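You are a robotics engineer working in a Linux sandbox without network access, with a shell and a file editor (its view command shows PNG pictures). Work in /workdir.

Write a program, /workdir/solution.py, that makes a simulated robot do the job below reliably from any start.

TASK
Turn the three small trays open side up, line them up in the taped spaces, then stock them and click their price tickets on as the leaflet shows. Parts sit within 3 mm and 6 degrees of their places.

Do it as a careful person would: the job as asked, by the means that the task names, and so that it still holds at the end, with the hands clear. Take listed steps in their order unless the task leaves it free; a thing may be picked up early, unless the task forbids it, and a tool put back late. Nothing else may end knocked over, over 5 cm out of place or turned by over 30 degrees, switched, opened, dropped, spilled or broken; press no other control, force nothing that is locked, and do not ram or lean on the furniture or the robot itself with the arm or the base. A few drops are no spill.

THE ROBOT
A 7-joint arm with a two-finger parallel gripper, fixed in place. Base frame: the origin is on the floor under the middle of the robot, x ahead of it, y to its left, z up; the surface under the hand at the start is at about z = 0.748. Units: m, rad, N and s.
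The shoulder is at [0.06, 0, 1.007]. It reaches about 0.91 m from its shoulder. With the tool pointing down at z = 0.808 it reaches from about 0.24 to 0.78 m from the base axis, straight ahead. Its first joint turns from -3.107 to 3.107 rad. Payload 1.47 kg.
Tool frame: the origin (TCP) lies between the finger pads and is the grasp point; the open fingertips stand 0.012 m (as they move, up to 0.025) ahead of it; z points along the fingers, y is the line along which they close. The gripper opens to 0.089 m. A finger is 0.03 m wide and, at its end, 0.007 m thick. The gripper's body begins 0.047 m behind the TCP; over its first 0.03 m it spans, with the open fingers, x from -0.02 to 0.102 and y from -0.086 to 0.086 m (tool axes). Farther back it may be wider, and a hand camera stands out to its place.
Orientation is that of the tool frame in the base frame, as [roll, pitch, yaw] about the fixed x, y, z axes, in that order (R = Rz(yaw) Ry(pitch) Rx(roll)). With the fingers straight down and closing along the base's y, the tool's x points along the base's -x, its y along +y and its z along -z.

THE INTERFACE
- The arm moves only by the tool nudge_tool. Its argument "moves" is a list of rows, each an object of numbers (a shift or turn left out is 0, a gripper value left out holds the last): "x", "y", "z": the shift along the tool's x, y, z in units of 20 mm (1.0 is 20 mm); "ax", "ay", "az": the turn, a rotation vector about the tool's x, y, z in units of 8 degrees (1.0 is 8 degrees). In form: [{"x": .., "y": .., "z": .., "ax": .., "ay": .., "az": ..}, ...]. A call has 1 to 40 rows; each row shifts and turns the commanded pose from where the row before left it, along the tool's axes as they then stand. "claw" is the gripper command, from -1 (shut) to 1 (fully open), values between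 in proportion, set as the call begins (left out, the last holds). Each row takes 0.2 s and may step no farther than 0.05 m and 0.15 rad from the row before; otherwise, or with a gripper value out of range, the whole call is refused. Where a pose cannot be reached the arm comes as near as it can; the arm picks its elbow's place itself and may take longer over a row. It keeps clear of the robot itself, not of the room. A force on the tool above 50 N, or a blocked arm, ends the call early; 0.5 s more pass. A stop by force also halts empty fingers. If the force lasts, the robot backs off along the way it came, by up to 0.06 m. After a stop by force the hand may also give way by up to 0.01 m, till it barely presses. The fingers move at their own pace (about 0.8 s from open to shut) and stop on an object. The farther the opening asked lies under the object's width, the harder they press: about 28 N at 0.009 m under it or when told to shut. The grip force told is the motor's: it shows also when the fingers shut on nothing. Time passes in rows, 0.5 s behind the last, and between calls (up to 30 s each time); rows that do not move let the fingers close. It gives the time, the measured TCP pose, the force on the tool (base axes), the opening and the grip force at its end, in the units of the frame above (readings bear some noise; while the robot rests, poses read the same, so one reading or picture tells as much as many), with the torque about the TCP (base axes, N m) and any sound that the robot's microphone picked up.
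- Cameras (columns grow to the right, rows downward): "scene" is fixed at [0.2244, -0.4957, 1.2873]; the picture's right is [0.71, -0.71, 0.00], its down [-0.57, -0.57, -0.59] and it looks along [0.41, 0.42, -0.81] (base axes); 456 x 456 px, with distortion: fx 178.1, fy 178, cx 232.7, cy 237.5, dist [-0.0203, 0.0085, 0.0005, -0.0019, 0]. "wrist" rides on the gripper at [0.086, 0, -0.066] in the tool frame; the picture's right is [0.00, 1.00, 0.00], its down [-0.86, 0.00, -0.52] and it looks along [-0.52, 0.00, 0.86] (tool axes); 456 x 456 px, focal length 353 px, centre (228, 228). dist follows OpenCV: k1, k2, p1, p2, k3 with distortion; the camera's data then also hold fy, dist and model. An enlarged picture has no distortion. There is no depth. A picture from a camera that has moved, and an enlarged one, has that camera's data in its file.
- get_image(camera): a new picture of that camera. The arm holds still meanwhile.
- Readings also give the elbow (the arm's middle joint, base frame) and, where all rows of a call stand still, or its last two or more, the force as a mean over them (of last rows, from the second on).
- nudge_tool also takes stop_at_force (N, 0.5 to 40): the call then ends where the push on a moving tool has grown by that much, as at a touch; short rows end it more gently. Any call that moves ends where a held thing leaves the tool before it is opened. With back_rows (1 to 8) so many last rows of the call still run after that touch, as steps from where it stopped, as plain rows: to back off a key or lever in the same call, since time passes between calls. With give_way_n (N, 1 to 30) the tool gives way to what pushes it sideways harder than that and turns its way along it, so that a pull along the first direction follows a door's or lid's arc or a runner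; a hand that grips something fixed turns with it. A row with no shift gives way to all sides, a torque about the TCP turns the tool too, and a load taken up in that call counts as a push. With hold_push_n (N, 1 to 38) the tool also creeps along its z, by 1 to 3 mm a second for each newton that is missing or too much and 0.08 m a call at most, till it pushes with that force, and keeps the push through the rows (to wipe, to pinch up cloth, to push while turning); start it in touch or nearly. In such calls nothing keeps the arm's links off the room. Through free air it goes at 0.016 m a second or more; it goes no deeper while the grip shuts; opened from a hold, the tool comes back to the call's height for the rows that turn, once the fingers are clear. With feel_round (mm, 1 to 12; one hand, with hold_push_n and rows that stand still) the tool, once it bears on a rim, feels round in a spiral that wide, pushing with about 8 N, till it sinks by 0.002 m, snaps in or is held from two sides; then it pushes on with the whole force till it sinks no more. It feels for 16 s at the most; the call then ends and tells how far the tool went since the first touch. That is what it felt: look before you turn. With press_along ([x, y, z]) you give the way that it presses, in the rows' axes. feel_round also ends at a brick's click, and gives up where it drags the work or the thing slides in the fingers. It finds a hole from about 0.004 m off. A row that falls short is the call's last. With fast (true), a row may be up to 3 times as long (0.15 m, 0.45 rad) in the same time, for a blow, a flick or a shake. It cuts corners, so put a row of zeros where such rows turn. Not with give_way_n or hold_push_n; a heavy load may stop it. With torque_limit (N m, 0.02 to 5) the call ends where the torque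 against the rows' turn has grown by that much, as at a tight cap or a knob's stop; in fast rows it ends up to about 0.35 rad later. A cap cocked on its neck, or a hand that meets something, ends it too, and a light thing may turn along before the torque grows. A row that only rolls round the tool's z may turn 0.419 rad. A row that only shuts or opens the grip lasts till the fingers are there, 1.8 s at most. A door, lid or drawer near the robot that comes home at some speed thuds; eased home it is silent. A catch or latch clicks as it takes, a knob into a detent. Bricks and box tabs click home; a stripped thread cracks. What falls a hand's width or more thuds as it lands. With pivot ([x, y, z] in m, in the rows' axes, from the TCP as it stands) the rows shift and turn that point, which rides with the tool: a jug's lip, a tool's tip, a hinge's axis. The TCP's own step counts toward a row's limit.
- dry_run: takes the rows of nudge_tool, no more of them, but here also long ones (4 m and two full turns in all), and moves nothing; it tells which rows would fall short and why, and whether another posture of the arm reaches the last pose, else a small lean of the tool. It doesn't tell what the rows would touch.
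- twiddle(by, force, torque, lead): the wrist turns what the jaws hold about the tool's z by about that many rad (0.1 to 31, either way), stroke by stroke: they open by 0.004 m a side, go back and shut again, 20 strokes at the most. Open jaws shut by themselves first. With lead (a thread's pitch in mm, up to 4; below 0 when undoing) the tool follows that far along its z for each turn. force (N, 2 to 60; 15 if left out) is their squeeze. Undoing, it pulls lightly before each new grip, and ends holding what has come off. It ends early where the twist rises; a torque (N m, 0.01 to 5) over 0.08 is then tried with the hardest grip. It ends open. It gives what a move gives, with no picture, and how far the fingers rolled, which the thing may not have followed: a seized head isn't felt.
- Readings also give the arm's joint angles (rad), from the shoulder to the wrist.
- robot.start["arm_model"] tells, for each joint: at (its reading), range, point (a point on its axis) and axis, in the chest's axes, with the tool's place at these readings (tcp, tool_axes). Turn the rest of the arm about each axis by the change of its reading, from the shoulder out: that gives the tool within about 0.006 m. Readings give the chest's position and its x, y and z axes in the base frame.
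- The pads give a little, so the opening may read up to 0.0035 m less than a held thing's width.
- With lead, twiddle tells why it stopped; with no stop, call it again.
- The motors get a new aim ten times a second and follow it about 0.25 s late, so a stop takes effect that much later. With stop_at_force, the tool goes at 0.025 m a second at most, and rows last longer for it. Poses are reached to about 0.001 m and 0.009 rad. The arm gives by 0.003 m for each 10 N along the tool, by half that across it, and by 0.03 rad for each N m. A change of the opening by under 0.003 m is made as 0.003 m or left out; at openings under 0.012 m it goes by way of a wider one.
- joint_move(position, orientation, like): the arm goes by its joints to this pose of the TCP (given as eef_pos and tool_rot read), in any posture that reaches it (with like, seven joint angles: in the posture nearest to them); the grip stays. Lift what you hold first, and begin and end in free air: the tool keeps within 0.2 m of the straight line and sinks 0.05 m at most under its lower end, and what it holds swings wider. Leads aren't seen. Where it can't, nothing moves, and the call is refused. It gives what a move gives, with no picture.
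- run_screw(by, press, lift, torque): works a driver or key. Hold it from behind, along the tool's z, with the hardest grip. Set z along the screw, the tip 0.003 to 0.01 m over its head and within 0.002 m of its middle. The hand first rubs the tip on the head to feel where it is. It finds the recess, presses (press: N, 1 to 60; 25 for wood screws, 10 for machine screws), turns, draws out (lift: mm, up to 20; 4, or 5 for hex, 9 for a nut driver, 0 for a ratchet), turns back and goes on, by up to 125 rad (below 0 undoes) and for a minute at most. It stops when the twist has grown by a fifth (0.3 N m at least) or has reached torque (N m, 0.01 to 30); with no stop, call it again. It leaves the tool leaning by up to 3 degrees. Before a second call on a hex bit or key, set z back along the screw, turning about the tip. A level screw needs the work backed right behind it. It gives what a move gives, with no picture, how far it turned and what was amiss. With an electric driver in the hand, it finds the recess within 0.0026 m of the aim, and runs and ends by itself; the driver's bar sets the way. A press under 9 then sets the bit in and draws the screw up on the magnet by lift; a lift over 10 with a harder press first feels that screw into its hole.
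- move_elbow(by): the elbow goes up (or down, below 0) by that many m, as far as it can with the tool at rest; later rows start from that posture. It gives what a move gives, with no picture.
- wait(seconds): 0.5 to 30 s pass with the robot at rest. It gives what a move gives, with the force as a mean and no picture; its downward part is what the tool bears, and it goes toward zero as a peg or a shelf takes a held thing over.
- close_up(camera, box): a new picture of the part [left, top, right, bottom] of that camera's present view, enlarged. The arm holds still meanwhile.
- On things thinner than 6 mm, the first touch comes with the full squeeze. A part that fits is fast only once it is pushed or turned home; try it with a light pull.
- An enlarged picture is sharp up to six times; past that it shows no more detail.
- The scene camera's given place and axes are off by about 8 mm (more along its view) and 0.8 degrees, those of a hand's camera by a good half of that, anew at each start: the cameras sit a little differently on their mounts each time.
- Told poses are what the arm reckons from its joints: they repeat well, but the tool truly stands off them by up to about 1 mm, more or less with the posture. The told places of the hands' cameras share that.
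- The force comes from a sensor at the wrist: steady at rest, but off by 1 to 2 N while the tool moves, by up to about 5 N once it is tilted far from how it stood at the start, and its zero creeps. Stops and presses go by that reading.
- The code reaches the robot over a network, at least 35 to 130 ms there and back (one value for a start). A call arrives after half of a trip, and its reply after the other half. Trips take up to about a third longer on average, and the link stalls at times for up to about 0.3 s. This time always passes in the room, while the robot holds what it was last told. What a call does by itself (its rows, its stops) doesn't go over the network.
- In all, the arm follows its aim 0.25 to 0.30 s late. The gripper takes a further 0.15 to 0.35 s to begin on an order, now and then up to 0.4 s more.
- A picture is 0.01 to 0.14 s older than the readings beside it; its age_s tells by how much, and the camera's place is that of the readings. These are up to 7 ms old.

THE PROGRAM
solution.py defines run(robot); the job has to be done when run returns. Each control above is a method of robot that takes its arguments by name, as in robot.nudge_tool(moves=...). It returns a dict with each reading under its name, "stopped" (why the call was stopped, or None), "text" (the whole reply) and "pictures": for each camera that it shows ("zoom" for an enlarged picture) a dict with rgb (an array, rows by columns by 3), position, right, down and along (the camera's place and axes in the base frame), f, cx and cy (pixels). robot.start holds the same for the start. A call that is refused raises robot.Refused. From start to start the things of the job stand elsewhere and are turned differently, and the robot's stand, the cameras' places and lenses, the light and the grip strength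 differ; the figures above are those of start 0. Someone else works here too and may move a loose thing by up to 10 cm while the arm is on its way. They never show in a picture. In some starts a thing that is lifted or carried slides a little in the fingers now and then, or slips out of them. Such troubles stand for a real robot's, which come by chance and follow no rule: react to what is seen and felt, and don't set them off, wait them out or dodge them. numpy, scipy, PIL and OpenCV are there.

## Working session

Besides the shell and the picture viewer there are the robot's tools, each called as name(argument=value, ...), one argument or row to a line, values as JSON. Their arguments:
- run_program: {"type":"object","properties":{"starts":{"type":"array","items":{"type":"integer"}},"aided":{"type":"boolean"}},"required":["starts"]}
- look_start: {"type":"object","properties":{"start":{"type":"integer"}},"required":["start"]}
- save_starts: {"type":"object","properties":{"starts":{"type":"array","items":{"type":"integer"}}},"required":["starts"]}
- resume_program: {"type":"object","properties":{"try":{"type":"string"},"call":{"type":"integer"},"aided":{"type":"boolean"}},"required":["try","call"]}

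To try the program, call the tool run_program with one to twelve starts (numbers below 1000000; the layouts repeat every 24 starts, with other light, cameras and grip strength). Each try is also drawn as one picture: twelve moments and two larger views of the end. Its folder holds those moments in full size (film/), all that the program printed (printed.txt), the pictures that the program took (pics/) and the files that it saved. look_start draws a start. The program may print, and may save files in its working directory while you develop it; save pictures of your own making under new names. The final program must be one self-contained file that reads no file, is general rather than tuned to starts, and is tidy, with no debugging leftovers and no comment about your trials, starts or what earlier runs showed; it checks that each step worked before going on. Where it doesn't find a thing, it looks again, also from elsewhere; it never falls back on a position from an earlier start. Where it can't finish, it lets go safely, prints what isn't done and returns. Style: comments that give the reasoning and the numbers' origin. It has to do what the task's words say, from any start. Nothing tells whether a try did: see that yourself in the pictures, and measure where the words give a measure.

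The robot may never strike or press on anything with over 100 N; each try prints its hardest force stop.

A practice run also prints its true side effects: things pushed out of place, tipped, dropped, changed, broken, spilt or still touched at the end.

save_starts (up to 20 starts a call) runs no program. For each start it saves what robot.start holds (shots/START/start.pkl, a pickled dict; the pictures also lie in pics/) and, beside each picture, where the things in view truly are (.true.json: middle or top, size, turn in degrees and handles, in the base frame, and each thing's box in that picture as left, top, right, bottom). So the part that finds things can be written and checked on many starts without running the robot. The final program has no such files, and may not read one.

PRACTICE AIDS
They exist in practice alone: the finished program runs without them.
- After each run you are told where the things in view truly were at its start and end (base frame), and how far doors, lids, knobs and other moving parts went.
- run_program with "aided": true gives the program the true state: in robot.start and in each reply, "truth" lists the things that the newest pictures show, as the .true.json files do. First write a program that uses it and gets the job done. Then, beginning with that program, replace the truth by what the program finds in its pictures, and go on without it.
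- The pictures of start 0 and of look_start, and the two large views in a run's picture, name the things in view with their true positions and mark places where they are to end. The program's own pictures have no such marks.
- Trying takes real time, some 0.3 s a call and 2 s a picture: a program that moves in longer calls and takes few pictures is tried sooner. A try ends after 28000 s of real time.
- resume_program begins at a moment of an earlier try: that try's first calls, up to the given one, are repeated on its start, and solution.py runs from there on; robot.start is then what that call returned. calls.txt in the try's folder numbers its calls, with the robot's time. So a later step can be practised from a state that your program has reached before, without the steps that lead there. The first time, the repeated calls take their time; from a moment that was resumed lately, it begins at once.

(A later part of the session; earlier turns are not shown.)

```bash
cd /workdir; cat src/b_vision.py
```

```text
# ------------------------------------------------------------------------------------ seeing

def sample(image, uv):
    """The image's values at pixel places (a pixel's middle is at +0.5); NaN outside."""
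    uv = (uv - 0.5).astype(np.float32)
    return cv2.remap(image, uv[..., 0], uv[..., 1], cv2.INTER_LINEAR, borderValue=(np.nan,) * 3)


def ramp(value, low, high):
    return np.clip((value - low) / (high - low), 0, 1)


def mean_of(values, axis=0):
    """The mean of the values that aren't NaN; 0 where there are none."""
    return np.nansum(values, axis) / np.maximum(np.isfinite(values).sum(axis), 1)


def slope(values, blur=4):
    """The change for each pixel along profiles that are sampled every quarter pixel."""
    return 4 * gaussian_filter1d(values, blur, axis=1, order=1, mode="nearest", truncate=2.5)


def disc(radius):
    return cv2.getStructuringElement(cv2.MORPH_ELLIPSE, (2 * max(round(radius), 1) + 1,) * 2)


class View:
    """A picture of the hand camera. `mount` (shift and turn in the camera's axes) corrects the
    camera's told place, `gain` its colour cast; `screen` is a solid that hides what is behind."""

    def __init__(self, picture, screen, gain, mount):
        self.rgb = (picture["rgb"] * gain).astype(np.float32)
        axes = np.column_stack([picture[k] for k in ("right", "down", "along")])
        self.told = pose(picture["position"], Rotation.from_matrix(axes).as_matrix())
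        self.focal, self.centre = picture["f"], np.array([picture["cx"], picture["cy"]])
        self.screen = screen
        self.remount(mount)

    def remount(self, mount):
        self.frame = self.told @ pose(mount[:3], turn(mount[3:]))
        self.eye = self.frame[:3, 3]

    def project(self, points):
        d = (points - self.eye) @ self.frame[:3, :3]
        return self.centre + self.focal * d[..., :2] / np.maximum(d[..., 2:], 0.005)

    def on_level(self, uv, z):
        way = self.frame[:3, :3] @ np.r_[(uv - self.centre) / self.focal, 1]
        return self.eye + way * (z - self.eye[2]) / min(way[2], -0.01)

    def pixel(self, point):
        """A pixel's size at that point."""
        return max((point - self.eye) @ self.frame[:3, 2], 0.05) / self.focal

    def draw(self, parts, size=None, origin=0, shrink=1):
        """The outline of convex parts (each an array of points), filled."""
        mask = np.zeros(size or self.rgb.shape[:2], np.uint8)
        for points in parts:
            uv = np.clip((self.project(points) - origin) / shrink - 0.5, -2000, 2000)
            cv2.fillConvexPoly(mask, cv2.convexHull(np.int32(np.round(uv * 8))), 1, shift=3)
        return mask

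    @cached_property
    def clear(self):
        """1 where the screen doesn't hide the view; 4 px are added for the blur."""
        return 1 - cv2.dilate(self.draw(self.screen.corners()), disc(4)).astype(np.float32)

    def at(self, image, points):
        """An image's values at a 2D array of points; NaN where they can't be seen."""
        uv = self.project(points)
        return np.where(sample(self.clear, uv) > 0.5, sample(image, uv), np.nan)

    @cached_property
    def masks(self):
        """How surely each pixel belongs to a kind of surface, from 0 to 1. The measures are
        ratios, so shade doesn't matter. The bench reads up to 0.14 as yellow and the plate up
        to 0.17 as blue; the parts read 0.5 or more, and about 0.3 under a lamp's sheen."""
        soft = cv2.GaussianBlur(self.rgb, (0, 0), 0.8)
        (r, g, b), bright = soft.transpose(2, 0, 1), soft.max(2) + 15
        green = ramp((g - np.maximum(r, b)) / bright, 0.06, 0.22)
        yellow = ramp((g - b - np.abs(r - 1.08 * g)) / bright, 0.18, 0.34) * (1 - green)
        blue = ramp((b - g) / bright, 0.19, 0.31) * (b > r)
        pale = ramp(soft.min(2) / bright, 0.72, 0.82)
        return {"green": green, "yellow": yellow, "blue": blue, "pale": pale,
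                "bench": ramp((r - b) / bright, 0.04, 0.20)}

    @cached_property
    def patches(self):
        """The masks of the parts' colours with the print filled in: holes of up to 25 cm2,
        unless the bench shows through them."""
        area = self.pixel(self.on_level(self.centre, PLATE_TOP)) ** 2
        patches = {}
        for colour in SPACES:
            mask = np.uint8(self.masks[colour] > 0.5)
            rings, tree = cv2.findContours(mask, cv2.RETR_CCOMP, cv2.CHAIN_APPROX_SIMPLE)
            holes = [ring for i, ring in enumerate(rings)
                     if tree[0, i, 3] >= 0 and cv2.contourArea(ring) * area < 0.0025]
            filled = cv2.drawContours(np.zeros_like(mask), holes, -1, 1, -1)
            patches[colour] = np.maximum(self.masks[colour], filled * (self.masks["bench"] < 0.9))
        return patches

    def across(self, image, points, along, outward, reach):
        """Profiles of an image across edges, in steps of a quarter pixel, `reach` pixels to both
        sides. Gives the profiles, their pixel places and the edges' normals in the picture."""
        uv = self.project(points)
        normal = unit(self.project(points + 1e-3 * along) - uv)[:, ::-1] * (1, -1)
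        side = ((self.project(points + 1e-3 * outward) - uv) * normal).sum(1)
        normal *= np.where(side < 0, -1, 1)[:, None]
        steps = np.arange(-round(4 * reach), round(4 * reach) + 1) / 4
        places = uv[:, None] + steps[:, None] * normal[:, None]
        values = sample(image, places)
        values[~(sample(self.clear, places) > 0.5)] = np.nan
        return values, places, normal


# A ticket in its body's frame: on the underside of its foot, with z up the card.
TICKET = Solid.of(((-FOOT_WIDTH / 2, -TICKET_LENGTH / 2, 0),
                   (FOOT_WIDTH / 2, TICKET_LENGTH / 2, FOOT_HEIGHT)),
                  ((-CARD / 2, -TICKET_LENGTH / 2, FOOT_HEIGHT),
                   (CARD / 2, TICKET_LENGTH / 2, TICKET_HEIGHT)))
LAID = pose((-TICKET_HEIGHT / 2, 0, FOOT_WIDTH / 2 * np.cos(LYING) + FOOT_HEIGHT * np.sin(LYING)),
            turn(Y * (np.pi / 2 + LYING)))


def tray_hull():
    """Points on an upright tray's outside: rounded rectangles at the rim and round the fillet."""
    rings = [(*TRAY_RIM, TRAY_HEIGHT - HANDLE - down) for down in (0.001, 0.003)]
    for angle in np.linspace(0, np.pi / 2, 4):
        rings.append((*(np.array(TRAY_BASE) - TRAY_FILLET * (1 - np.cos(angle))),
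                      TRAY_FILLET * (1 - np.sin(angle))))
    angles = np.repeat(np.arange(4), 8) * np.pi / 2 + np.tile(np.linspace(0, np.pi / 2, 8), 4)
    arc = np.c_[np.cos(angles), np.sin(angles)]
    corner = np.repeat([(1, 1), (-1, 1), (-1, -1), (1, -1)], 8, axis=0)
    return np.vstack([np.c_[corner * (a - r, b - r) + r * arc, np.full(32, z)]
                      for a, b, r, z in rings])


def tray_walls():
    """An upright tray as boxes: floor, long walls, and short walls with their handles."""
    (a, b, _), rim = TRAY_RIM, TRAY_HEIGHT - HANDLE
    spans = [((-a, -b, 0), (a, b, TRAY_FLOOR))]
    for side in (-1, 1):
        spans += [((side * (a - 0.010), -b, 0), (side * a, b, rim)),
                  ((-a, side * (b - 0.010), 0), (a, side * b, rim)),
                  ((-0.045, side * (b - 0.005), rim), (0.045, side * b, TRAY_HEIGHT))]
    return Solid.of(*spans)


TRAY_HULL, TRAY_WALLS = tray_hull(), tray_walls()


@dataclass(eq=False)
class Thing:
    """A carton, ticket or tray. Its frame lies on the surface that it rests on. x is the long
    way of a carton; a standing ticket's faces look along x, a lying one's card points along x."""
    kind: str
    colour: str
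    state: str          # "up" as it is to end, "lying" (a ticket), "down" (a tray), or "askew"
    frame: np.ndarray   # if askew, the body's frame
    quality: float = 0.0
    new: bool = False   # it has turned up or been let fall, and may lie anyhow

    def __str__(self):
        return f"{self.colour} {self.kind}"

    @property
    def place(self):
        return self.frame[:3, 3]

    @property
    def body(self):
        """The frame that is fixed in the thing: the same as `frame` while it stands up."""
        if self.state == "down":
            return self.frame @ pose(Z * TRAY_HEIGHT, turn(Y * np.pi))
        return self.frame @ LAID if self.state == "lying" else self.frame

    @property
    def middle(self):
        """In the body's frame."""
        return np.vstack(self.shape.corners()).max(0) * Z / 2

    @cached_property
    def shape(self):
        """In the body's frame."""
        if self.kind != "carton":
            return TICKET if self.kind == "ticket" else TRAY_WALLS
        length, width, height = CARTON[self.colour]
        return Solid.of(((-length / 2, -width / 2, 0), (length / 2, width / 2, height)))

    @cached_property
    def solid(self):
        return self.shape.moved(self.body)

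    def parts(self):
        """Convex parts, each as points."""
        return [apply(self.body, TRAY_HULL)] if self.kind == "tray" else self.solid.corners()

    def outline(self, view):
        """Points on the outline as that view sees it, 3 px apart, with their edges' directions
        and outward directions."""
        found = []
        for points in self.parts():
            uv = np.clip(view.project(points), -2000, 2000)
            ring = cv2.convexHull(uv.astype(np.float32), returnPoints=False).ravel()
            ends = np.roll(ring, -1)
            marks = np.r_[0, np.cumsum(np.linalg.norm(uv[ends] - uv[ring], axis=1))]
            edge, part = np.divmod(np.interp(np.arange(1.5, marks[-1], 3), marks,
                                             np.arange(len(marks))), 1)
            start, way = points[ring][np.int32(edge)], (points[ends] - points[ring])[np.int32(edge)]
            at = start + part[:, None] * way
            found.append(np.stack([at, unit(way), unit(at - points.mean(0))], 1))
        at, along, outward = np.vstack(found).transpose(1, 0, 2)
        keep = np.ones(len(at), bool)
        if self.kind == "ticket":       # drop what lies against the ticket's other part
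            normal = unit(np.cross(at - view.eye, along))
            beside = at + 0.0003 * normal * np.sign((normal * outward).sum(1))[:, None]
            keep = ~self.solid.hides(view.eye, beside + 0.5 * (beside - view.eye))
        elif self.kind == "tray":       # the hull leaves the handles out
            x, y, z = np.abs(apply(inverse(self.body), at)).T
            keep = (x > 0.048) | (y < 0.08) | (z < 0.03)
        return at[keep], along[keep], outward[keep]


def edges_of(thing, view, reach, others):
    """Looks for the thing's outline within `reach` of where it is expected. From afar the edge of
    its colour counts; from near, the steepest step in the picture, which blur doesn't shift.
    Gives the points found, their pixel places and normals, and how many were visible, of all."""
    at, along, outward = thing.outline(view)
    if not len(at):
        return at, np.zeros((0, 2)), np.zeros((0, 2)), 0, 0
    span = max(reach / view.pixel(thing.place), 1.5) + 3
    if thing.kind == "tray":
        values, places, normal = view.across(view.rgb.min(2), at, along, outward, span)
        strength = -slope(values) / 6
    elif reach > 0.002:
        values, places, normal = view.across(view.masks[thing.colour], at, along, outward, span)
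        strength = -slope(values) / 0.07
        strength[:, :-8] *= 1 - values[:, 8:]
    else:
        values, places, normal = view.across(view.rgb, at, along, outward, span)
        strength = np.linalg.norm(slope(values), axis=2) / 5
    strength, places = strength[:, 12:-12], places[:, 12:-12]
    visible = np.isfinite(strength).all(1) & ~others.hides(view.eye, at + 0.002 * Z)
    strength = np.nan_to_num(strength)
    best = (strength * (1 - 0.3 * np.linspace(-1, 1, strength.shape[1]) ** 2)).argmax(1)
    rows = np.arange(len(at))
    found = visible & (strength[rows, best] > 1) & (best > 0) & (best < strength.shape[1] - 1)
    return at[found], places[rows, best][found], normal[found], visible.sum(), len(at)


def refine(thing, views, others=Solid(), reaches=(0.008, 0.005, 0.003, 0.0015, 0.001), level=True):
    """Fits a thing's frame to its outline; if `level`, it keeps its height and its lean. In a
    blurred picture the whole outline may lie up to 0.8 px in or out, so that is fitted too. The
    thing's quality becomes the share of the visible outline that lies on an edge."""
    free = [0, 1, 5, 6] if level else list(range(7))

    def motion(x):
        step = np.zeros(7)
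        step[free] = x
        return shifted(about(thing.place, step[3:6] / 0.04), step[:3])

    def misses(x):      # in pixels; a weak pull holds what the edges leave free
        T, swell = motion(x), 0.8 * np.tanh(x[-1] / 0.0005)
        return np.concatenate([((view.project(apply(T, at)) - uv) * normal).sum(1) + swell
                               for view, at, uv, normal, _, _ in seen] + [x / 0.01])

    for reach in reaches:
        seen = [(view, *edges_of(thing, view, reach, others)) for view in views]
        if sum(len(s[1]) for s in seen) < 12:
            return replace(thing, quality=0.0)
        scale = max(0.4, reach / views[0].pixel(thing.place) / 4)
        fit = least_squares(misses, np.zeros(len(free)), loss="cauchy", f_scale=scale,
                            x_scale=1e-3, ftol=1e-4)
        thing = replace(thing, frame=motion(fit.x) @ thing.frame)
    close = max(1.0, 0.0007 / views[0].pixel(thing.place))
    visible = max(sum(s[4] for s in seen), 0.5 * max(s[5] for s in seen))
    return replace(thing, quality=float((np.abs(fit.fun[:-len(free)]) < close).sum() / visible))


def match(thing, view, evidence, reach, hollow=False):
    """Tries the thing at every yaw, within `reach` of its place. The score is the evidence inside
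    its outline (if hollow, just inside) less that in a 5 mm band around it. Gives the best
    (score, thing) of each half turn."""
    radius, step = (0.16, 3) if thing.kind == "tray" else (0.075, 10)
    rise = {"tray": 0.045, "carton": 0.03, "ticket": 0.01}[thing.kind] * Z     # of its outline
    pixel, middle = view.pixel(thing.place + rise), view.project(thing.place + rise)
    shrink = max(1, round(0.002 / pixel))
    band = disc(max(2, 0.005 / pixel / shrink))
    half, slack = (int(length / pixel / shrink) + 2 for length in (radius, reach))
    origin, size = np.round(middle - (half + slack) * shrink), 2 * (half + slack)
    # What is out of sight counts as 0.4: a little against the thing, inside and in the band.
    known = np.float32((evidence - 0.4) * view.clear)
    window = cv2.resize(cv2.warpAffine(known, np.c_[np.eye(2), -origin], (size * shrink,) * 2),
                        (size, size), interpolation=cv2.INTER_AREA)
    best = {}
    for degrees in range(0, 360 if thing.state == "lying" else 180, step):
        parts = replace(thing, frame=flat(*thing.place, degrees * DEG)).parts()
        inside = view.draw(parts, (2 * half,) * 2, origin + slack * shrink, shrink)
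        around = cv2.dilate(inside, band) - inside
        if hollow:
< truncated lines 301-312 >
...he thing's colour."""
    inside = view.draw(thing.parts())
    whole = sum(cv2.contourArea(cv2.convexHull(np.float32(view.project(part))))
                for part in [np.vstack(thing.parts())])
    at = thing.outline(view)[0]
    visible = inside * view.clear
    if not len(at) or visible.sum() < 20:
        return 0.0, 0.0
    share = min(1, visible.sum() / (0.9 * whole)) - others.hides(view.eye, at + 0.002 * Z).mean()
    return share, (view.patches[thing.colour] * visible).sum() / visible.sum()


def identify(colour, place, reach, views, evidence, others):
    """The carton or ticket that best explains a patch of colour in the first view, or None."""
    trials = [trial for kind, state in (("carton", "up"), ("ticket", "lying"), ("ticket", "up"))
              for trial in match(Thing(kind, colour, state, pose(place)), views[0], evidence, reach)]
    top = max(score for score, _ in trials)
    if top < 0.4:
        return None
    fits = [(score, refine(thing, views, others)) for score, thing in trials
            if score > top - 0.2 or thing.kind == "carton"]
    thing = max(fits, key=lambda fit: fit[0] + 2 * fit[1].quality)[1]
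    return thing if thing.quality > 0.55 else None


def sight_lines(view, point, colour, known, others):
    """Lines of sight 5 mm apart round a point, each up to what it meets first, and whether they
    show the colour (1) or not (-1). Those that show a `known` thing of that colour tell nothing."""
    steps = np.arange(-15, 16) * 0.005
    grid = np.stack(np.meshgrid(steps, steps), -1).reshape(-1, 2)
    points = point + grid[np.linalg.norm(grid, axis=1) < 0.078] @ view.frame[:3, :2].T
    values = 2 * view.at(view.patches[colour], points[None])[0] - 1
    points += points - view.eye
    ends = others.entry(view.eye, points).min(0, initial=1)
    explained = (known.entry(view.eye, points) < ends + 0.01).any(0) & (values > 0)
    keep = np.isfinite(values) & ~explained
    return view.eye, (view.eye + ends[:, None] * (points - view.eye))[keep], values[keep]


def tumble(thing, lines, rng):
    """Seeks a thing in any pose near its place: random poses are scored by the lines of sight
    that they cross, and the best are varied in ever smaller steps. Gives (score, thing) pairs,
    best first; the score is 1 if all of the colour is explained."""
    def scores(frames):
        boxes, total = thing.shape.moved(frames @ pose(-thing.middle)), 0
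        for eye, ends, values in lines:
            total += (boxes.entry(eye, ends) < 1).reshape(len(frames), -1, len(ends)).any(1) @ values
        return total / max(sum(values[values > 0].sum() for _, _, values in lines), 1)

    def varied(frames, shift, angle):
        frames = frames.copy()
        frames[:, :3, 3] += rng.normal(size=(len(frames), 3)) * shift
        turns = Rotation.from_rotvec(rng.normal(size=(len(frames), 3)) * angle)
        frames[:, :3, :3] = turns.as_matrix() @ frames[:, :3, :3]
        return frames

    frames = varied(np.tile(pose(thing.place), (2400, 1, 1)), (0.008, 0.008, 0.015), 3)
    frames = frames[np.concatenate([scores(part) for part in np.split(frames, 8)]).argsort()[-16:]]
    for size in np.geomspace(1, 0.15, 12):
        trials = varied(np.repeat(frames, 24, 0), 0.005 * size, 0.2 * size)
        trials[::24] = frames
        frames = trials[24 * np.arange(16) + scores(trials).reshape(16, 24).argmax(1)]
    found = [(score, replace(thing, state="askew", frame=frame @ pose(-thing.middle)))
             for score, frame in zip(scores(frames), frames)]
    return sorted(found, key=lambda pair: -pair[0])


def quarter_turns(carton, views, others):
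    """By how many quarter turns about its length a carton's frame has to be rolled so that z
    points to its top. The barcode on each end is at the bottom, on green cartons at the right."""
    grid = np.stack(np.meshgrid(0, *[np.linspace(-0.015, 0.015, 15)] * 2), -1).reshape(-1, 3)
    down = np.zeros(3)
    for view, end in product(views, (X, -X)):
        face = apply(carton.body, carton.middle + end * CARTON[carton.colour][0] / 2 + grid)
        toward = unit(view.eye - face.mean(0)) @ carton.body[:3, :3] @ end
        plain = view.at(view.masks[carton.colour], face[None])[0]
        plain[others.hides(view.eye, face + 0.01 * (view.eye - face))] = np.nan
        if toward > 0.25 and np.isfinite(plain).mean() > 0.7:
            barcode = mean_of((np.nanmean(plain) - plain)[:, None] * grid)
            down += toward * (np.cross(barcode, end) if carton.colour == "green" else barcode)
    LOG('barcode', carton.colour, down * 1e3)
    if np.linalg.norm(down) < 0.0003:       # no end was seen: the top is taken to be uppermost
        down = -carton.body[2, :3]
    return round(np.arctan2(down[1], -down[2]) / (np.pi / 2))


def label_side(ticket, views):
    """Above zero if a standing ticket's label is on the +x side of its frame."""
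    face = np.stack(np.meshgrid(0, np.linspace(-0.025, 0.025, 21), np.linspace(0.018, 0.042, 9)), -1)[:, 0]
    score = 0.0
    for view in views:
        toward = unit(view.eye - ticket.place) @ ticket.frame[:3, 0]
        coloured = view.at(view.masks[ticket.colour], apply(ticket.frame, face + np.sign(toward) * CARD / 2 * X))
        if abs(toward) > 0.2:
            score += toward * (0.65 - mean_of(coloured.ravel()))
    return score


def find_tray(views, place, reach):
    """The tray within `reach` of a place on the plate, either way up, or None. An upturned one
    shows as a pale patch. An upright one is shaded and may be stocked, but its outline is still
    lighter inside than outside. A right fit has a quality of about 0.9, a wrong one of 0.5."""
    def fitted(tray):
        return refine(tray, views, reaches=(0.008, 0.005, 0.003, 0.0015, 0.001))

    fits = []
    for view in views:
        light = view.rgb.min(2)
        contrast = 0.4 + 0.5 * np.tanh((light - cv2.blur(light, (15, 15))) / 10)
        for state, evidence in (("down", view.masks["pale"]), ("down", contrast), ("up", contrast)):
            tray = Thing("tray", "", state, pose(place))
            for within in (reach, 0.015):       # the second time with the right perspective
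                tray = match(tray, view, evidence, within, hollow=evidence is contrast)[0][1]
            fits.append(fitted(tray))
    best = max(fits, key=lambda tray: tray.quality)
    other = fitted(replace(best, state="up" if best.state == "down" else "down"))
    best = max(best, other, key=lambda tray: tray.quality)
    if len(views) > 2 and best.quality < 0.8:       # it may lean on something
        fits = [refine(tray, views, reaches=(0.012, 0.008, 0.005, 0.003, 0.0015, 0.001), level=False)
                for tray in fits + [other]]
        best = max(best, *fits, key=lambda tray: tray.quality)
    return best if best.quality > 0.72 else None


# ------------------------------------------------------------ the plate and the camera's mount

# Edges of an open finger that the hand camera sees, in the tool frame, as measured with it:
# the pad's end, the finger's end and its back. Each has a start, an end and an outward direction.
FINGER_EDGES = (((0.011, 0.0446, 0.0113), (-0.011, 0.0446, 0.0113), -Y),
                ((0.0142, 0.0475, 0.0117), (0.0142, 0.0510, 0.0117), Z),
                ((0.0142, 0.0526, 0.009), (0.0142, 0.0526, 0.002), Y))


def white_balance(pictures):
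    """The gains that make the bright, nearly grey pixels (trays and leaflet) grey."""
    pixels = np.vstack([picture["rgb"].reshape(-1, 3) for picture in pictures]).astype(float)
    white = (pixels.min(1) > 140) & (pixels.max(1) < 240) & (np.ptp(pixels, axis=1) < 45)
    cast = np.median(pixels[white], axis=0) if white.sum() > 500 else np.ones(3)
    return cast[1] / cast


def find_plate(views):
    """The plate's frame to within a centimetre, and a score. The pictures are laid on a 4 mm grid
    and searched for the plate's outline (not brown inside, brown outside) and the tape's lines."""
    cell = 0.004
    x, y = np.meshgrid(np.arange(0.1, 0.8, cell), np.arange(-0.9, 0.9, cell), indexing="ij")
    grid = np.stack([x, y, np.full_like(x, PLATE_TOP)], -1)
    brown, yellow = (np.float32(mean_of([view.at(view.masks[name] - 0.5, grid) for view in views]))
                     for name in ("bench", "yellow"))
    yellow -= cv2.blur(yellow, (7, 7))
    dx, dy = np.meshgrid(np.arange(-60, 61) * cell, np.arange(-130, 131) * cell, indexing="ij")
    best = (-np.inf, None)
    for yaw in np.arange(-15, 16) * DEG:
        u, v = np.cos(yaw) * dx + np.sin(yaw) * dy, np.cos(yaw) * dy - np.sin(yaw) * dx
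        out = np.maximum(np.abs(u - PLATE_MIDDLE) - PLATE_HALF[0], np.abs(v) - PLATE_HALF[1])
        border = np.sign(out) * (np.abs(out) < 0.02)
        v = v - np.clip(np.round(v / SPACE_PITCH), -1, 1) * SPACE_PITCH
        lines = np.abs(np.maximum(np.abs(u) - TAPE_HALF[0], np.abs(v) - TAPE_HALF[1])) < 0.003
        score = 2 * sum(cv2.filter2D(image, -1, np.float32(kernel / np.abs(kernel).sum()),
                                     borderType=cv2.BORDER_CONSTANT)
                        for image, kernel in ((brown, border), (yellow, 1.0 * lines)))
        at = np.unravel_index(score.argmax(), score.shape)
        if score[at] > best[0]:
            best = (score[at], flat(*grid[at], yaw))
    return best


def tape_points():
    """Points on the tape's middle lines, the lines' directions, and whether two lines run there,
    10 mm apart, between two spaces."""
    points = [((side * TAPE_HALF[0], k * SPACE_PITCH + y, 0.0), Y, False)
              for k in SPACES.values() for side in (-1, 1) for y in np.arange(-0.104, 0.105, 0.008)]
    points += [((x, side * y, 0.0), X, double) for side in (-1, 1)
               for y, double in ((SPACE_PITCH + TAPE_HALF[1], False), (SPACE_PITCH / 2, True))
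               for x in np.arange(-0.076, 0.077, 0.004)]
    return [np.array(column) for column in zip(*points)]


def finger_edges(views, tool):
    """The open fingertips' edges in the first view, taken at that tool pose: points, their pixel
    places and normals. In the mean of all views the fingers are sharp and all else is grey."""
    mean, found = np.mean([view.rgb for view in views], axis=(0, 3)), []
    for (start, end, outward), side in product(FINGER_EDGES, ((1, 1, 1), (1, -1, 1))):
        at = apply(tool, np.linspace(start, end, 5) * side)
        uv = views[0].project(at)
        normal = unit(uv[-1] - uv[0])[::-1] * (1, -1)
        normal *= np.sign((views[0].project(at[0] + 1e-3 * tool[:3, :3] @ (outward * np.array(side))) - uv[0]) @ normal)
        places = uv[:, None] + np.arange(-60, 61)[:, None] / 4 * normal
        best = np.nan_to_num(slope(sample(mean, places)))[:, 12:-12].argmax(1) + 12
        found.append((at, places[np.arange(5), best], np.tile(normal, (5, 1))))
    return [np.vstack(column) for column in zip(*found)]


def calibrate(views, plate, tool):
    """Fits the plate's frame and the camera's mount, which is off by up to 10 mm and a degree, to
    the tape as seen from all sides and, once that is close, to the fingertips as well (`tool` is
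    the first view's). Gives both and the median miss in pixels."""
    points, along, double = tape_points()
    tints = [view.rgb[..., :2].min(2) - view.rgb[..., 2] for view in views]
    x = np.r_[np.zeros(6), plate[:3, 3], yaw_of(plate)]

    def placed(x):
        for view in views:
            view.remount(x[:6])
        return flat(*x[6:])

    for reach in (0.015, 0.008, 0.004, 0.003, 0.003):
        plate, seen = placed(x), []
        steps = np.arange(-reach - 0.010, reach + 0.010, 0.00025)
        strips = apply(plate, points[:, None] + steps[:, None] * np.cross(along, Z)[:, None])
        for view, tint in zip(views, tints):
            # A line shows as a rise 2.5 mm (10 steps) before its middle and a fall as far behind.
            uv = view.project(strips)
            profile = sample(tint, uv)
            change = gaussian_filter1d(np.nan_to_num(profile), 3, axis=1, order=1)
            flanks = np.array([np.roll(change, 10, 1), -np.roll(change, -10, 1)])
            flanks = np.vstack([np.where(double[:, None], np.roll(flanks, k, 2), flanks)
                                for k in (-20, 20)])[..., 40:-40]
            best, rows = flanks.sum(0).argmax(1), np.arange(len(points))
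            good = (np.isfinite(profile).all(1) & (flanks[:, rows, best].min(0) > 1.2)
                    & (best > 0) & (best < flanks.shape[2] - 1))
            way = view.project(apply(plate, points + 1e-3 * along)) - view.project(apply(plate, points))
            seen.append((view, points[good], uv[rows, best + 40][good],
                         (unit(way)[:, ::-1] * (1, -1))[good]))
        if sum(len(s[1]) for s in seen) < 150:
            return plate, x[:6], np.inf
        rough = reach > 0.005
        if not rough:       # thirty points against thousands: they count twenty times
            at, uv, normal = (np.tile(column, (20, 1)) for column in finger_edges(views, tool))

        def misses(x):      # the mount is held lightly to its told accuracy
            plate = placed(x)
            tape = [((view.project(apply(plate, at)) - uv) * normal).sum(1) for view, at, uv, normal in seen]
            tips = [] if rough else ((views[0].project(at) - uv) * normal).sum(1)
            return np.concatenate([*tape, tips, x[:3] / 0.013, x[3:6] / 0.03])

        fit = least_squares(misses, x, loss="soft_l1" if rough else "cauchy",
                            f_scale=1.0 if rough else 0.4, x_scale=0.01)
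        x = fit.x
    return placed(x), x[:6], np.median(np.abs(fit.fun[:-len(at) - 6]))


def find_leaflet(views, plate):
    """The leaflet's frame (the middle of its lower edge, on the bench), or None. It is where
    pale meets brown along the lower edge and up the first 5 cm of both sides."""
    up = np.array([np.sin(LEAFLET_LEAN), 0, np.cos(LEAFLET_LEAN)])
    lower = np.linspace(-1, 1, 21)[:, None] * (LEAFLET_HALF - 0.01) * Y
    sides = [np.linspace(0.01, 0.05, 5)[:, None] * up + side * LEAFLET_HALF * Y for side in (-1, 1)]
    inside = np.vstack([lower + 0.006 * up, sides[0] + 0.005 * Y, sides[1] - 0.005 * Y])
    outside = np.vstack([lower - 0.005 * X, sides[0] - 0.005 * Y, sides[1] + 0.005 * Y])
    best = np.array([0.30, 0.0, 0.0])
    for steps, counts in (((0.008, 0.010, 3 * DEG), (14, 22, 5)), ((0.002, 0.002, DEG), (4, 10, 3))):
        trials = best + np.array(list(product(*[np.arange(-n, n + 1) for n in counts]))) * steps
        frames = plate @ np.array([flat(x, y, -PLATE_THICK, yaw) for x, y, yaw in trials])
        scores = 0
        for points, name in ((inside, "pale"), (outside, "bench")):
            places = points @ frames[:, :3, :3].transpose(0, 2, 1) + frames[:, None, :3, 3]
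            values = mean_of([view.at(view.masks[name], places) for view in views])
            scores = scores + values.mean(1) / 2
        best = trials[scores.argmax()]
    return frames[scores.argmax()] if scores.max() > 0.6 else None
```

```bash
cd /workdir; cat src/c_arm.py; cat src/z_run.py
```

```text
# ----------------------------------------------------------------------------------- the arm

class Kinematics:
    """The arm's joints, from the model that the robot tells. A posture is seven joint angles."""
    # Elbow up and wrist unrolled, as the arm stands over the bench; the others vary the wrist.
    SEEDS = np.array([(0, 0.1, 0, 1.6, q5, q6, q7) for q7 in (-2.4, -0.8, 0.8, 2.4)
                      for q5, q6 in ((0, 1.4), (-1.1, 1.0), (1.1, 1.0), (0, -0.4))])

    def __init__(self, start):
        model, self.shoulder = start["arm_model"], np.array(start["chest position"])
        self.zero = np.array(model["at"])
        self.low, self.high = np.array(model["range"], float).T
        self.low[4], self.high[4] = -2.0, 2.0       # to and from a flipped wrist the hand swings wide
        self.points, self.axes = model["point"] + self.shoulder, unit(np.array(model["axis"]))
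        self.tool = pose(model["tcp"] + self.shoulder, np.array(model["tool_axes"]).T)
        self.shoulder = self.points[0]
        self.cross = np.cross(np.eye(3), self.axes[:, None])

    def forward(self, postures):
        """For each posture: the tool's pose, and a point on each joint's axis and its direction."""
        angles = (np.atleast_2d(postures) - self.zero).T[..., None, None]
        steps = np.tile(np.eye(4), angles.shape[:2] + (1, 1))
        steps[..., :3, :3] += (np.sin(angles) * self.cross[:, None]
                               + (1 - np.cos(angles)) * (self.cross @ self.cross)[:, None])
        pivots = self.points[:, None, :, None]
        steps[..., :3, 3:] = pivots - steps[..., :3, :3] @ pivots
        for i in range(1, 7):
            steps[i] = steps[i - 1] @ steps[i]
        points = steps[..., :3, :3] @ pivots + steps[..., :3, 3:]
        axes = steps[..., :3, :3] @ self.axes[:, None, :, None]
        return steps[6] @ self.tool, points[..., 0].swapaxes(0, 1), axes[..., 0].swapaxes(0, 1)

    def in_reach(self, T):
        """The wrist lies 0.247 behind the TCP and 0.076 to any side. Upper arm and forearm add up
        to 0.649, of which 12 mm are kept back: near full stretch the arm moves badly."""
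        x, y, z = apply(inverse(T), self.shoulder)
        return np.hypot(np.hypot(x, y) - 0.076, z + 0.247) < 0.637

    def solve(self, poses, postures):
        """Damped Newton steps from the given postures. Gives postures and which of them arrived."""
        q = np.array(np.atleast_2d(postures), float)
        for _ in range(30):
            tool, points, axes = self.forward(q)
            spin = np.cross(tool[:, :3, :3], poses[..., :3, :3], axis=-2).sum(-1) / 2
            miss = np.c_[poses[..., :3, 3] - tool[:, :3, 3], 0.3 * spin]
            arrived = (np.linalg.norm(miss, axis=1) < 3e-4) & (np.abs(tool - poses).max((1, 2)) < 0.01)
            if arrived.all():
                break
            J = np.concatenate([np.cross(axes, tool[:, None, :3, 3] - points), 0.3 * axes], 2)
            step = (J @ np.linalg.solve(J.swapaxes(1, 2) @ J + 3e-4 * np.eye(6), miss[..., None]))[..., 0]
            step /= np.maximum(1, 2 * np.abs(step).max(1, keepdims=True))
            q = np.clip(q + step, self.low + 0.04, self.high - 0.04)
        return q, arrived

    def strain(self, q, near):
        """Low for a posture far from the limits, with the elbow up, the wrist little rolled, and
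        not far from `near`."""
        room = np.minimum(q - self.low, self.high - q)
        return (4 * (np.maximum(0, 0.5 - room) ** 2).sum() + 0.3 * q[2] ** 2 + 0.1 * q[4] ** 2
                + 0.04 * np.abs(q - near).sum())

    def postures(self, T, near):
        """The postures that reach a pose, best first."""
        if not self.in_reach(T):
            return []
        seeds = self.SEEDS.copy()
        wrist = apply(T, (0, 0, -0.247)) - self.shoulder
        seeds[:, 0] = np.arctan2(wrist[1], wrist[0])
        q, arrived = self.solve(T, seeds)
        kept = []
        for posture in sorted(q[arrived], key=lambda posture: self.strain(posture, near)):
            if all(np.abs(posture - other).max() > 1.0 for other in kept):
                kept.append(posture)
        return kept

    def follow(self, posture, poses):
        """The postures along a path that starts near `posture`; None where it can't be followed."""
        path = [posture]
        for T in poses:
            q, arrived = self.solve(T, path[-1])
            if not (self.in_reach(T) and arrived[0]) or np.abs(q[0] - path[-1]).max() > 0.6:
                return None
            path.append(q[0])
        return np.array(path[1:])

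    def links(self, postures):
        """Cubes along the arm from the elbow to the last joint; its links are under 0.1 thick."""
        points = self.forward(postures)[1]
        parts = np.linspace(0, 1, 6)[:, None, None]
        places = np.vstack([points[:, 3] + parts * (points[:, 4] - points[:, 3]), points[None, :, 6]])
        frames = np.tile(np.eye(4), (places.size // 3, 1, 1))
        frames[:, :3, 3] = places.reshape(-1, 3)
        return Solid(frames, np.full((len(frames), 3), 0.05))


class Arm:
    """The robot's controls. `aim` is the commanded pose, from which rows count; `tool` is the
    measured one."""

    def __init__(self, robot):
        self.robot, self.model = robot, Kinematics(robot.start)
        self.read(robot.start)
        self.aim, self.opening = self.tool, OPEN

    def read(self, reply):
        self.tool = pose(reply["eef_pos"], Rotation.from_euler("xyz", reply["tool_rot"]).as_matrix())
        self.posture, self.gap = np.array(reply["joint angles"]), reply["finger_gap"]
        self.force, self.heard = np.array(reply["wrist_force"]), reply.get("heard")
        self.holding = reply["finger_force"] > 5 and self.gap > 0.001
        return reply["stopped"]

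    def call(self, control, **arguments):
        try:
            return self.read(control(**arguments))
        except self.robot.Refused as refusal:
            raise Trouble(f"the robot refused a move: {refusal}") from None

    def rows(self, stops, step):
        """Rows (in units of 20 mm and 8 degrees) along straight lines through the stops. A row
        is at most `step` long, and turns by at most 8 rad for each m of that, or 0.13 rad."""
        rows = []
        for start, stop in zip([self.aim, *stops], stops):
            spin = twist(start, stop)
            count = 1 + int(max(apart(start, stop) / step, np.linalg.norm(spin) / min(8 * step, 0.13)))
            for T in between(start, stop, count + 1)[:-1]:
                shift = (stop - start)[:3, 3] @ T[:3, :3] / 0.02
                values = np.r_[shift, spin / (8 * DEG)] / count
                rows.append(dict(zip(("x", "y", "z", "ax", "ay", "az"), values.tolist())))
        return rows

    def slide(self, *stops, step=0.03, pressing=False, **options):
        """Moves in straight lines. Gives whether a touch that was asked for ended the move. While
        `pressing` on something, the tool is expected to stay behind its aim."""
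        rows, stopped = self.rows(stops, step), None
        while rows and not stopped:
            stopped = self.call(self.robot.nudge_tool, moves=rows[:40], **options)
            rows = rows[40:]
        short = not pressing and apart(self.tool, stops[-1]) > 0.008
        self.aim = self.tool if stopped or short else stops[-1]
        if stopped and "stop_at_force" in options:
            return True
        if stopped or short:
            raise Trouble(stopped or "the arm fell short")
        return False

    def swing(self, T, posture):
        """Moves by the joints, through free air. If the robot finds no way, the tool is led along
        the path that it would take with the joints moving evenly."""
        try:
            stopped = self.call(self.robot.joint_move, position=T[:3, 3].tolist(), like=posture.tolist(),
                                orientation=Rotation.from_matrix(T[:3, :3]).as_euler("xyz").tolist())
        except Trouble:
            LOG('REFUSED', self.posture, posture)
            self.slide(*self.model.forward(np.linspace(self.posture, posture, 9)[1:-1])[0], T)
            return
        self.aim = self.tool if stopped else T
        if stopped:
            raise Trouble(stopped)

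    def claw(self, opening):
        self.opening = round(opening, 4)
        return float(np.clip(2 * opening / 0.089 - 1, -1, 1))

    def grip(self, opening):
        if round(opening, 4) != self.opening:
            self.call(self.robot.nudge_tool, moves=[{}], claw=self.claw(opening))

    def picture(self):
        return self.robot.get_image(camera="wrist")["pictures"]["wrist"]


# ------------------------------------------------------------------------------------- the job

TRIES = 10


def steps(scene):
    """The job's steps in their order: what each is to do, and the function that does it. The outer
    trays make room first, and the middle one is turned first."""
    listed = [("find the plate", scene.get_bearings), ("look over the bench", scene.survey)]
    for words, step, colours in (
            ("slide the tray for the {} cartons to where it is turned", stage_tray, ("green", "blue", "yellow")),
            ("turn the tray for the {} cartons", turn_tray, ("yellow", "green", "blue")),
            ("line up the tray for the {} cartons", line_up_tray, SPACES),
            ("stock the {} cartons", stock_tray, SPACES),
            ("click the {} ticket on", fit_ticket, SPACES),
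            ("check the {} cartons and their tray", partial(stock_tray, allowed=0.0022), SPACES)):
        listed += [(words.format(colour), partial(step, scene, colour)) for colour in colours]
    return listed


def attempt(scene, words, step):
    for _ in range(TRIES):
        try:
            LOG('STEP', words)
            step()
            scene.failures = 0
            return True
        except Trouble as trouble:
            print(f"Trying to {words}: {trouble}.")
            scene.failures += 1
            scene.back_off()
    return False


def run(robot):
    scene = Scene(Arm(robot))
    left = steps(scene)
    while left and attempt(scene, *left[0]):
        left.pop(0)
    print("Not done: " + "; ".join(words for words, _ in left) + "." if left else "All done.")
```

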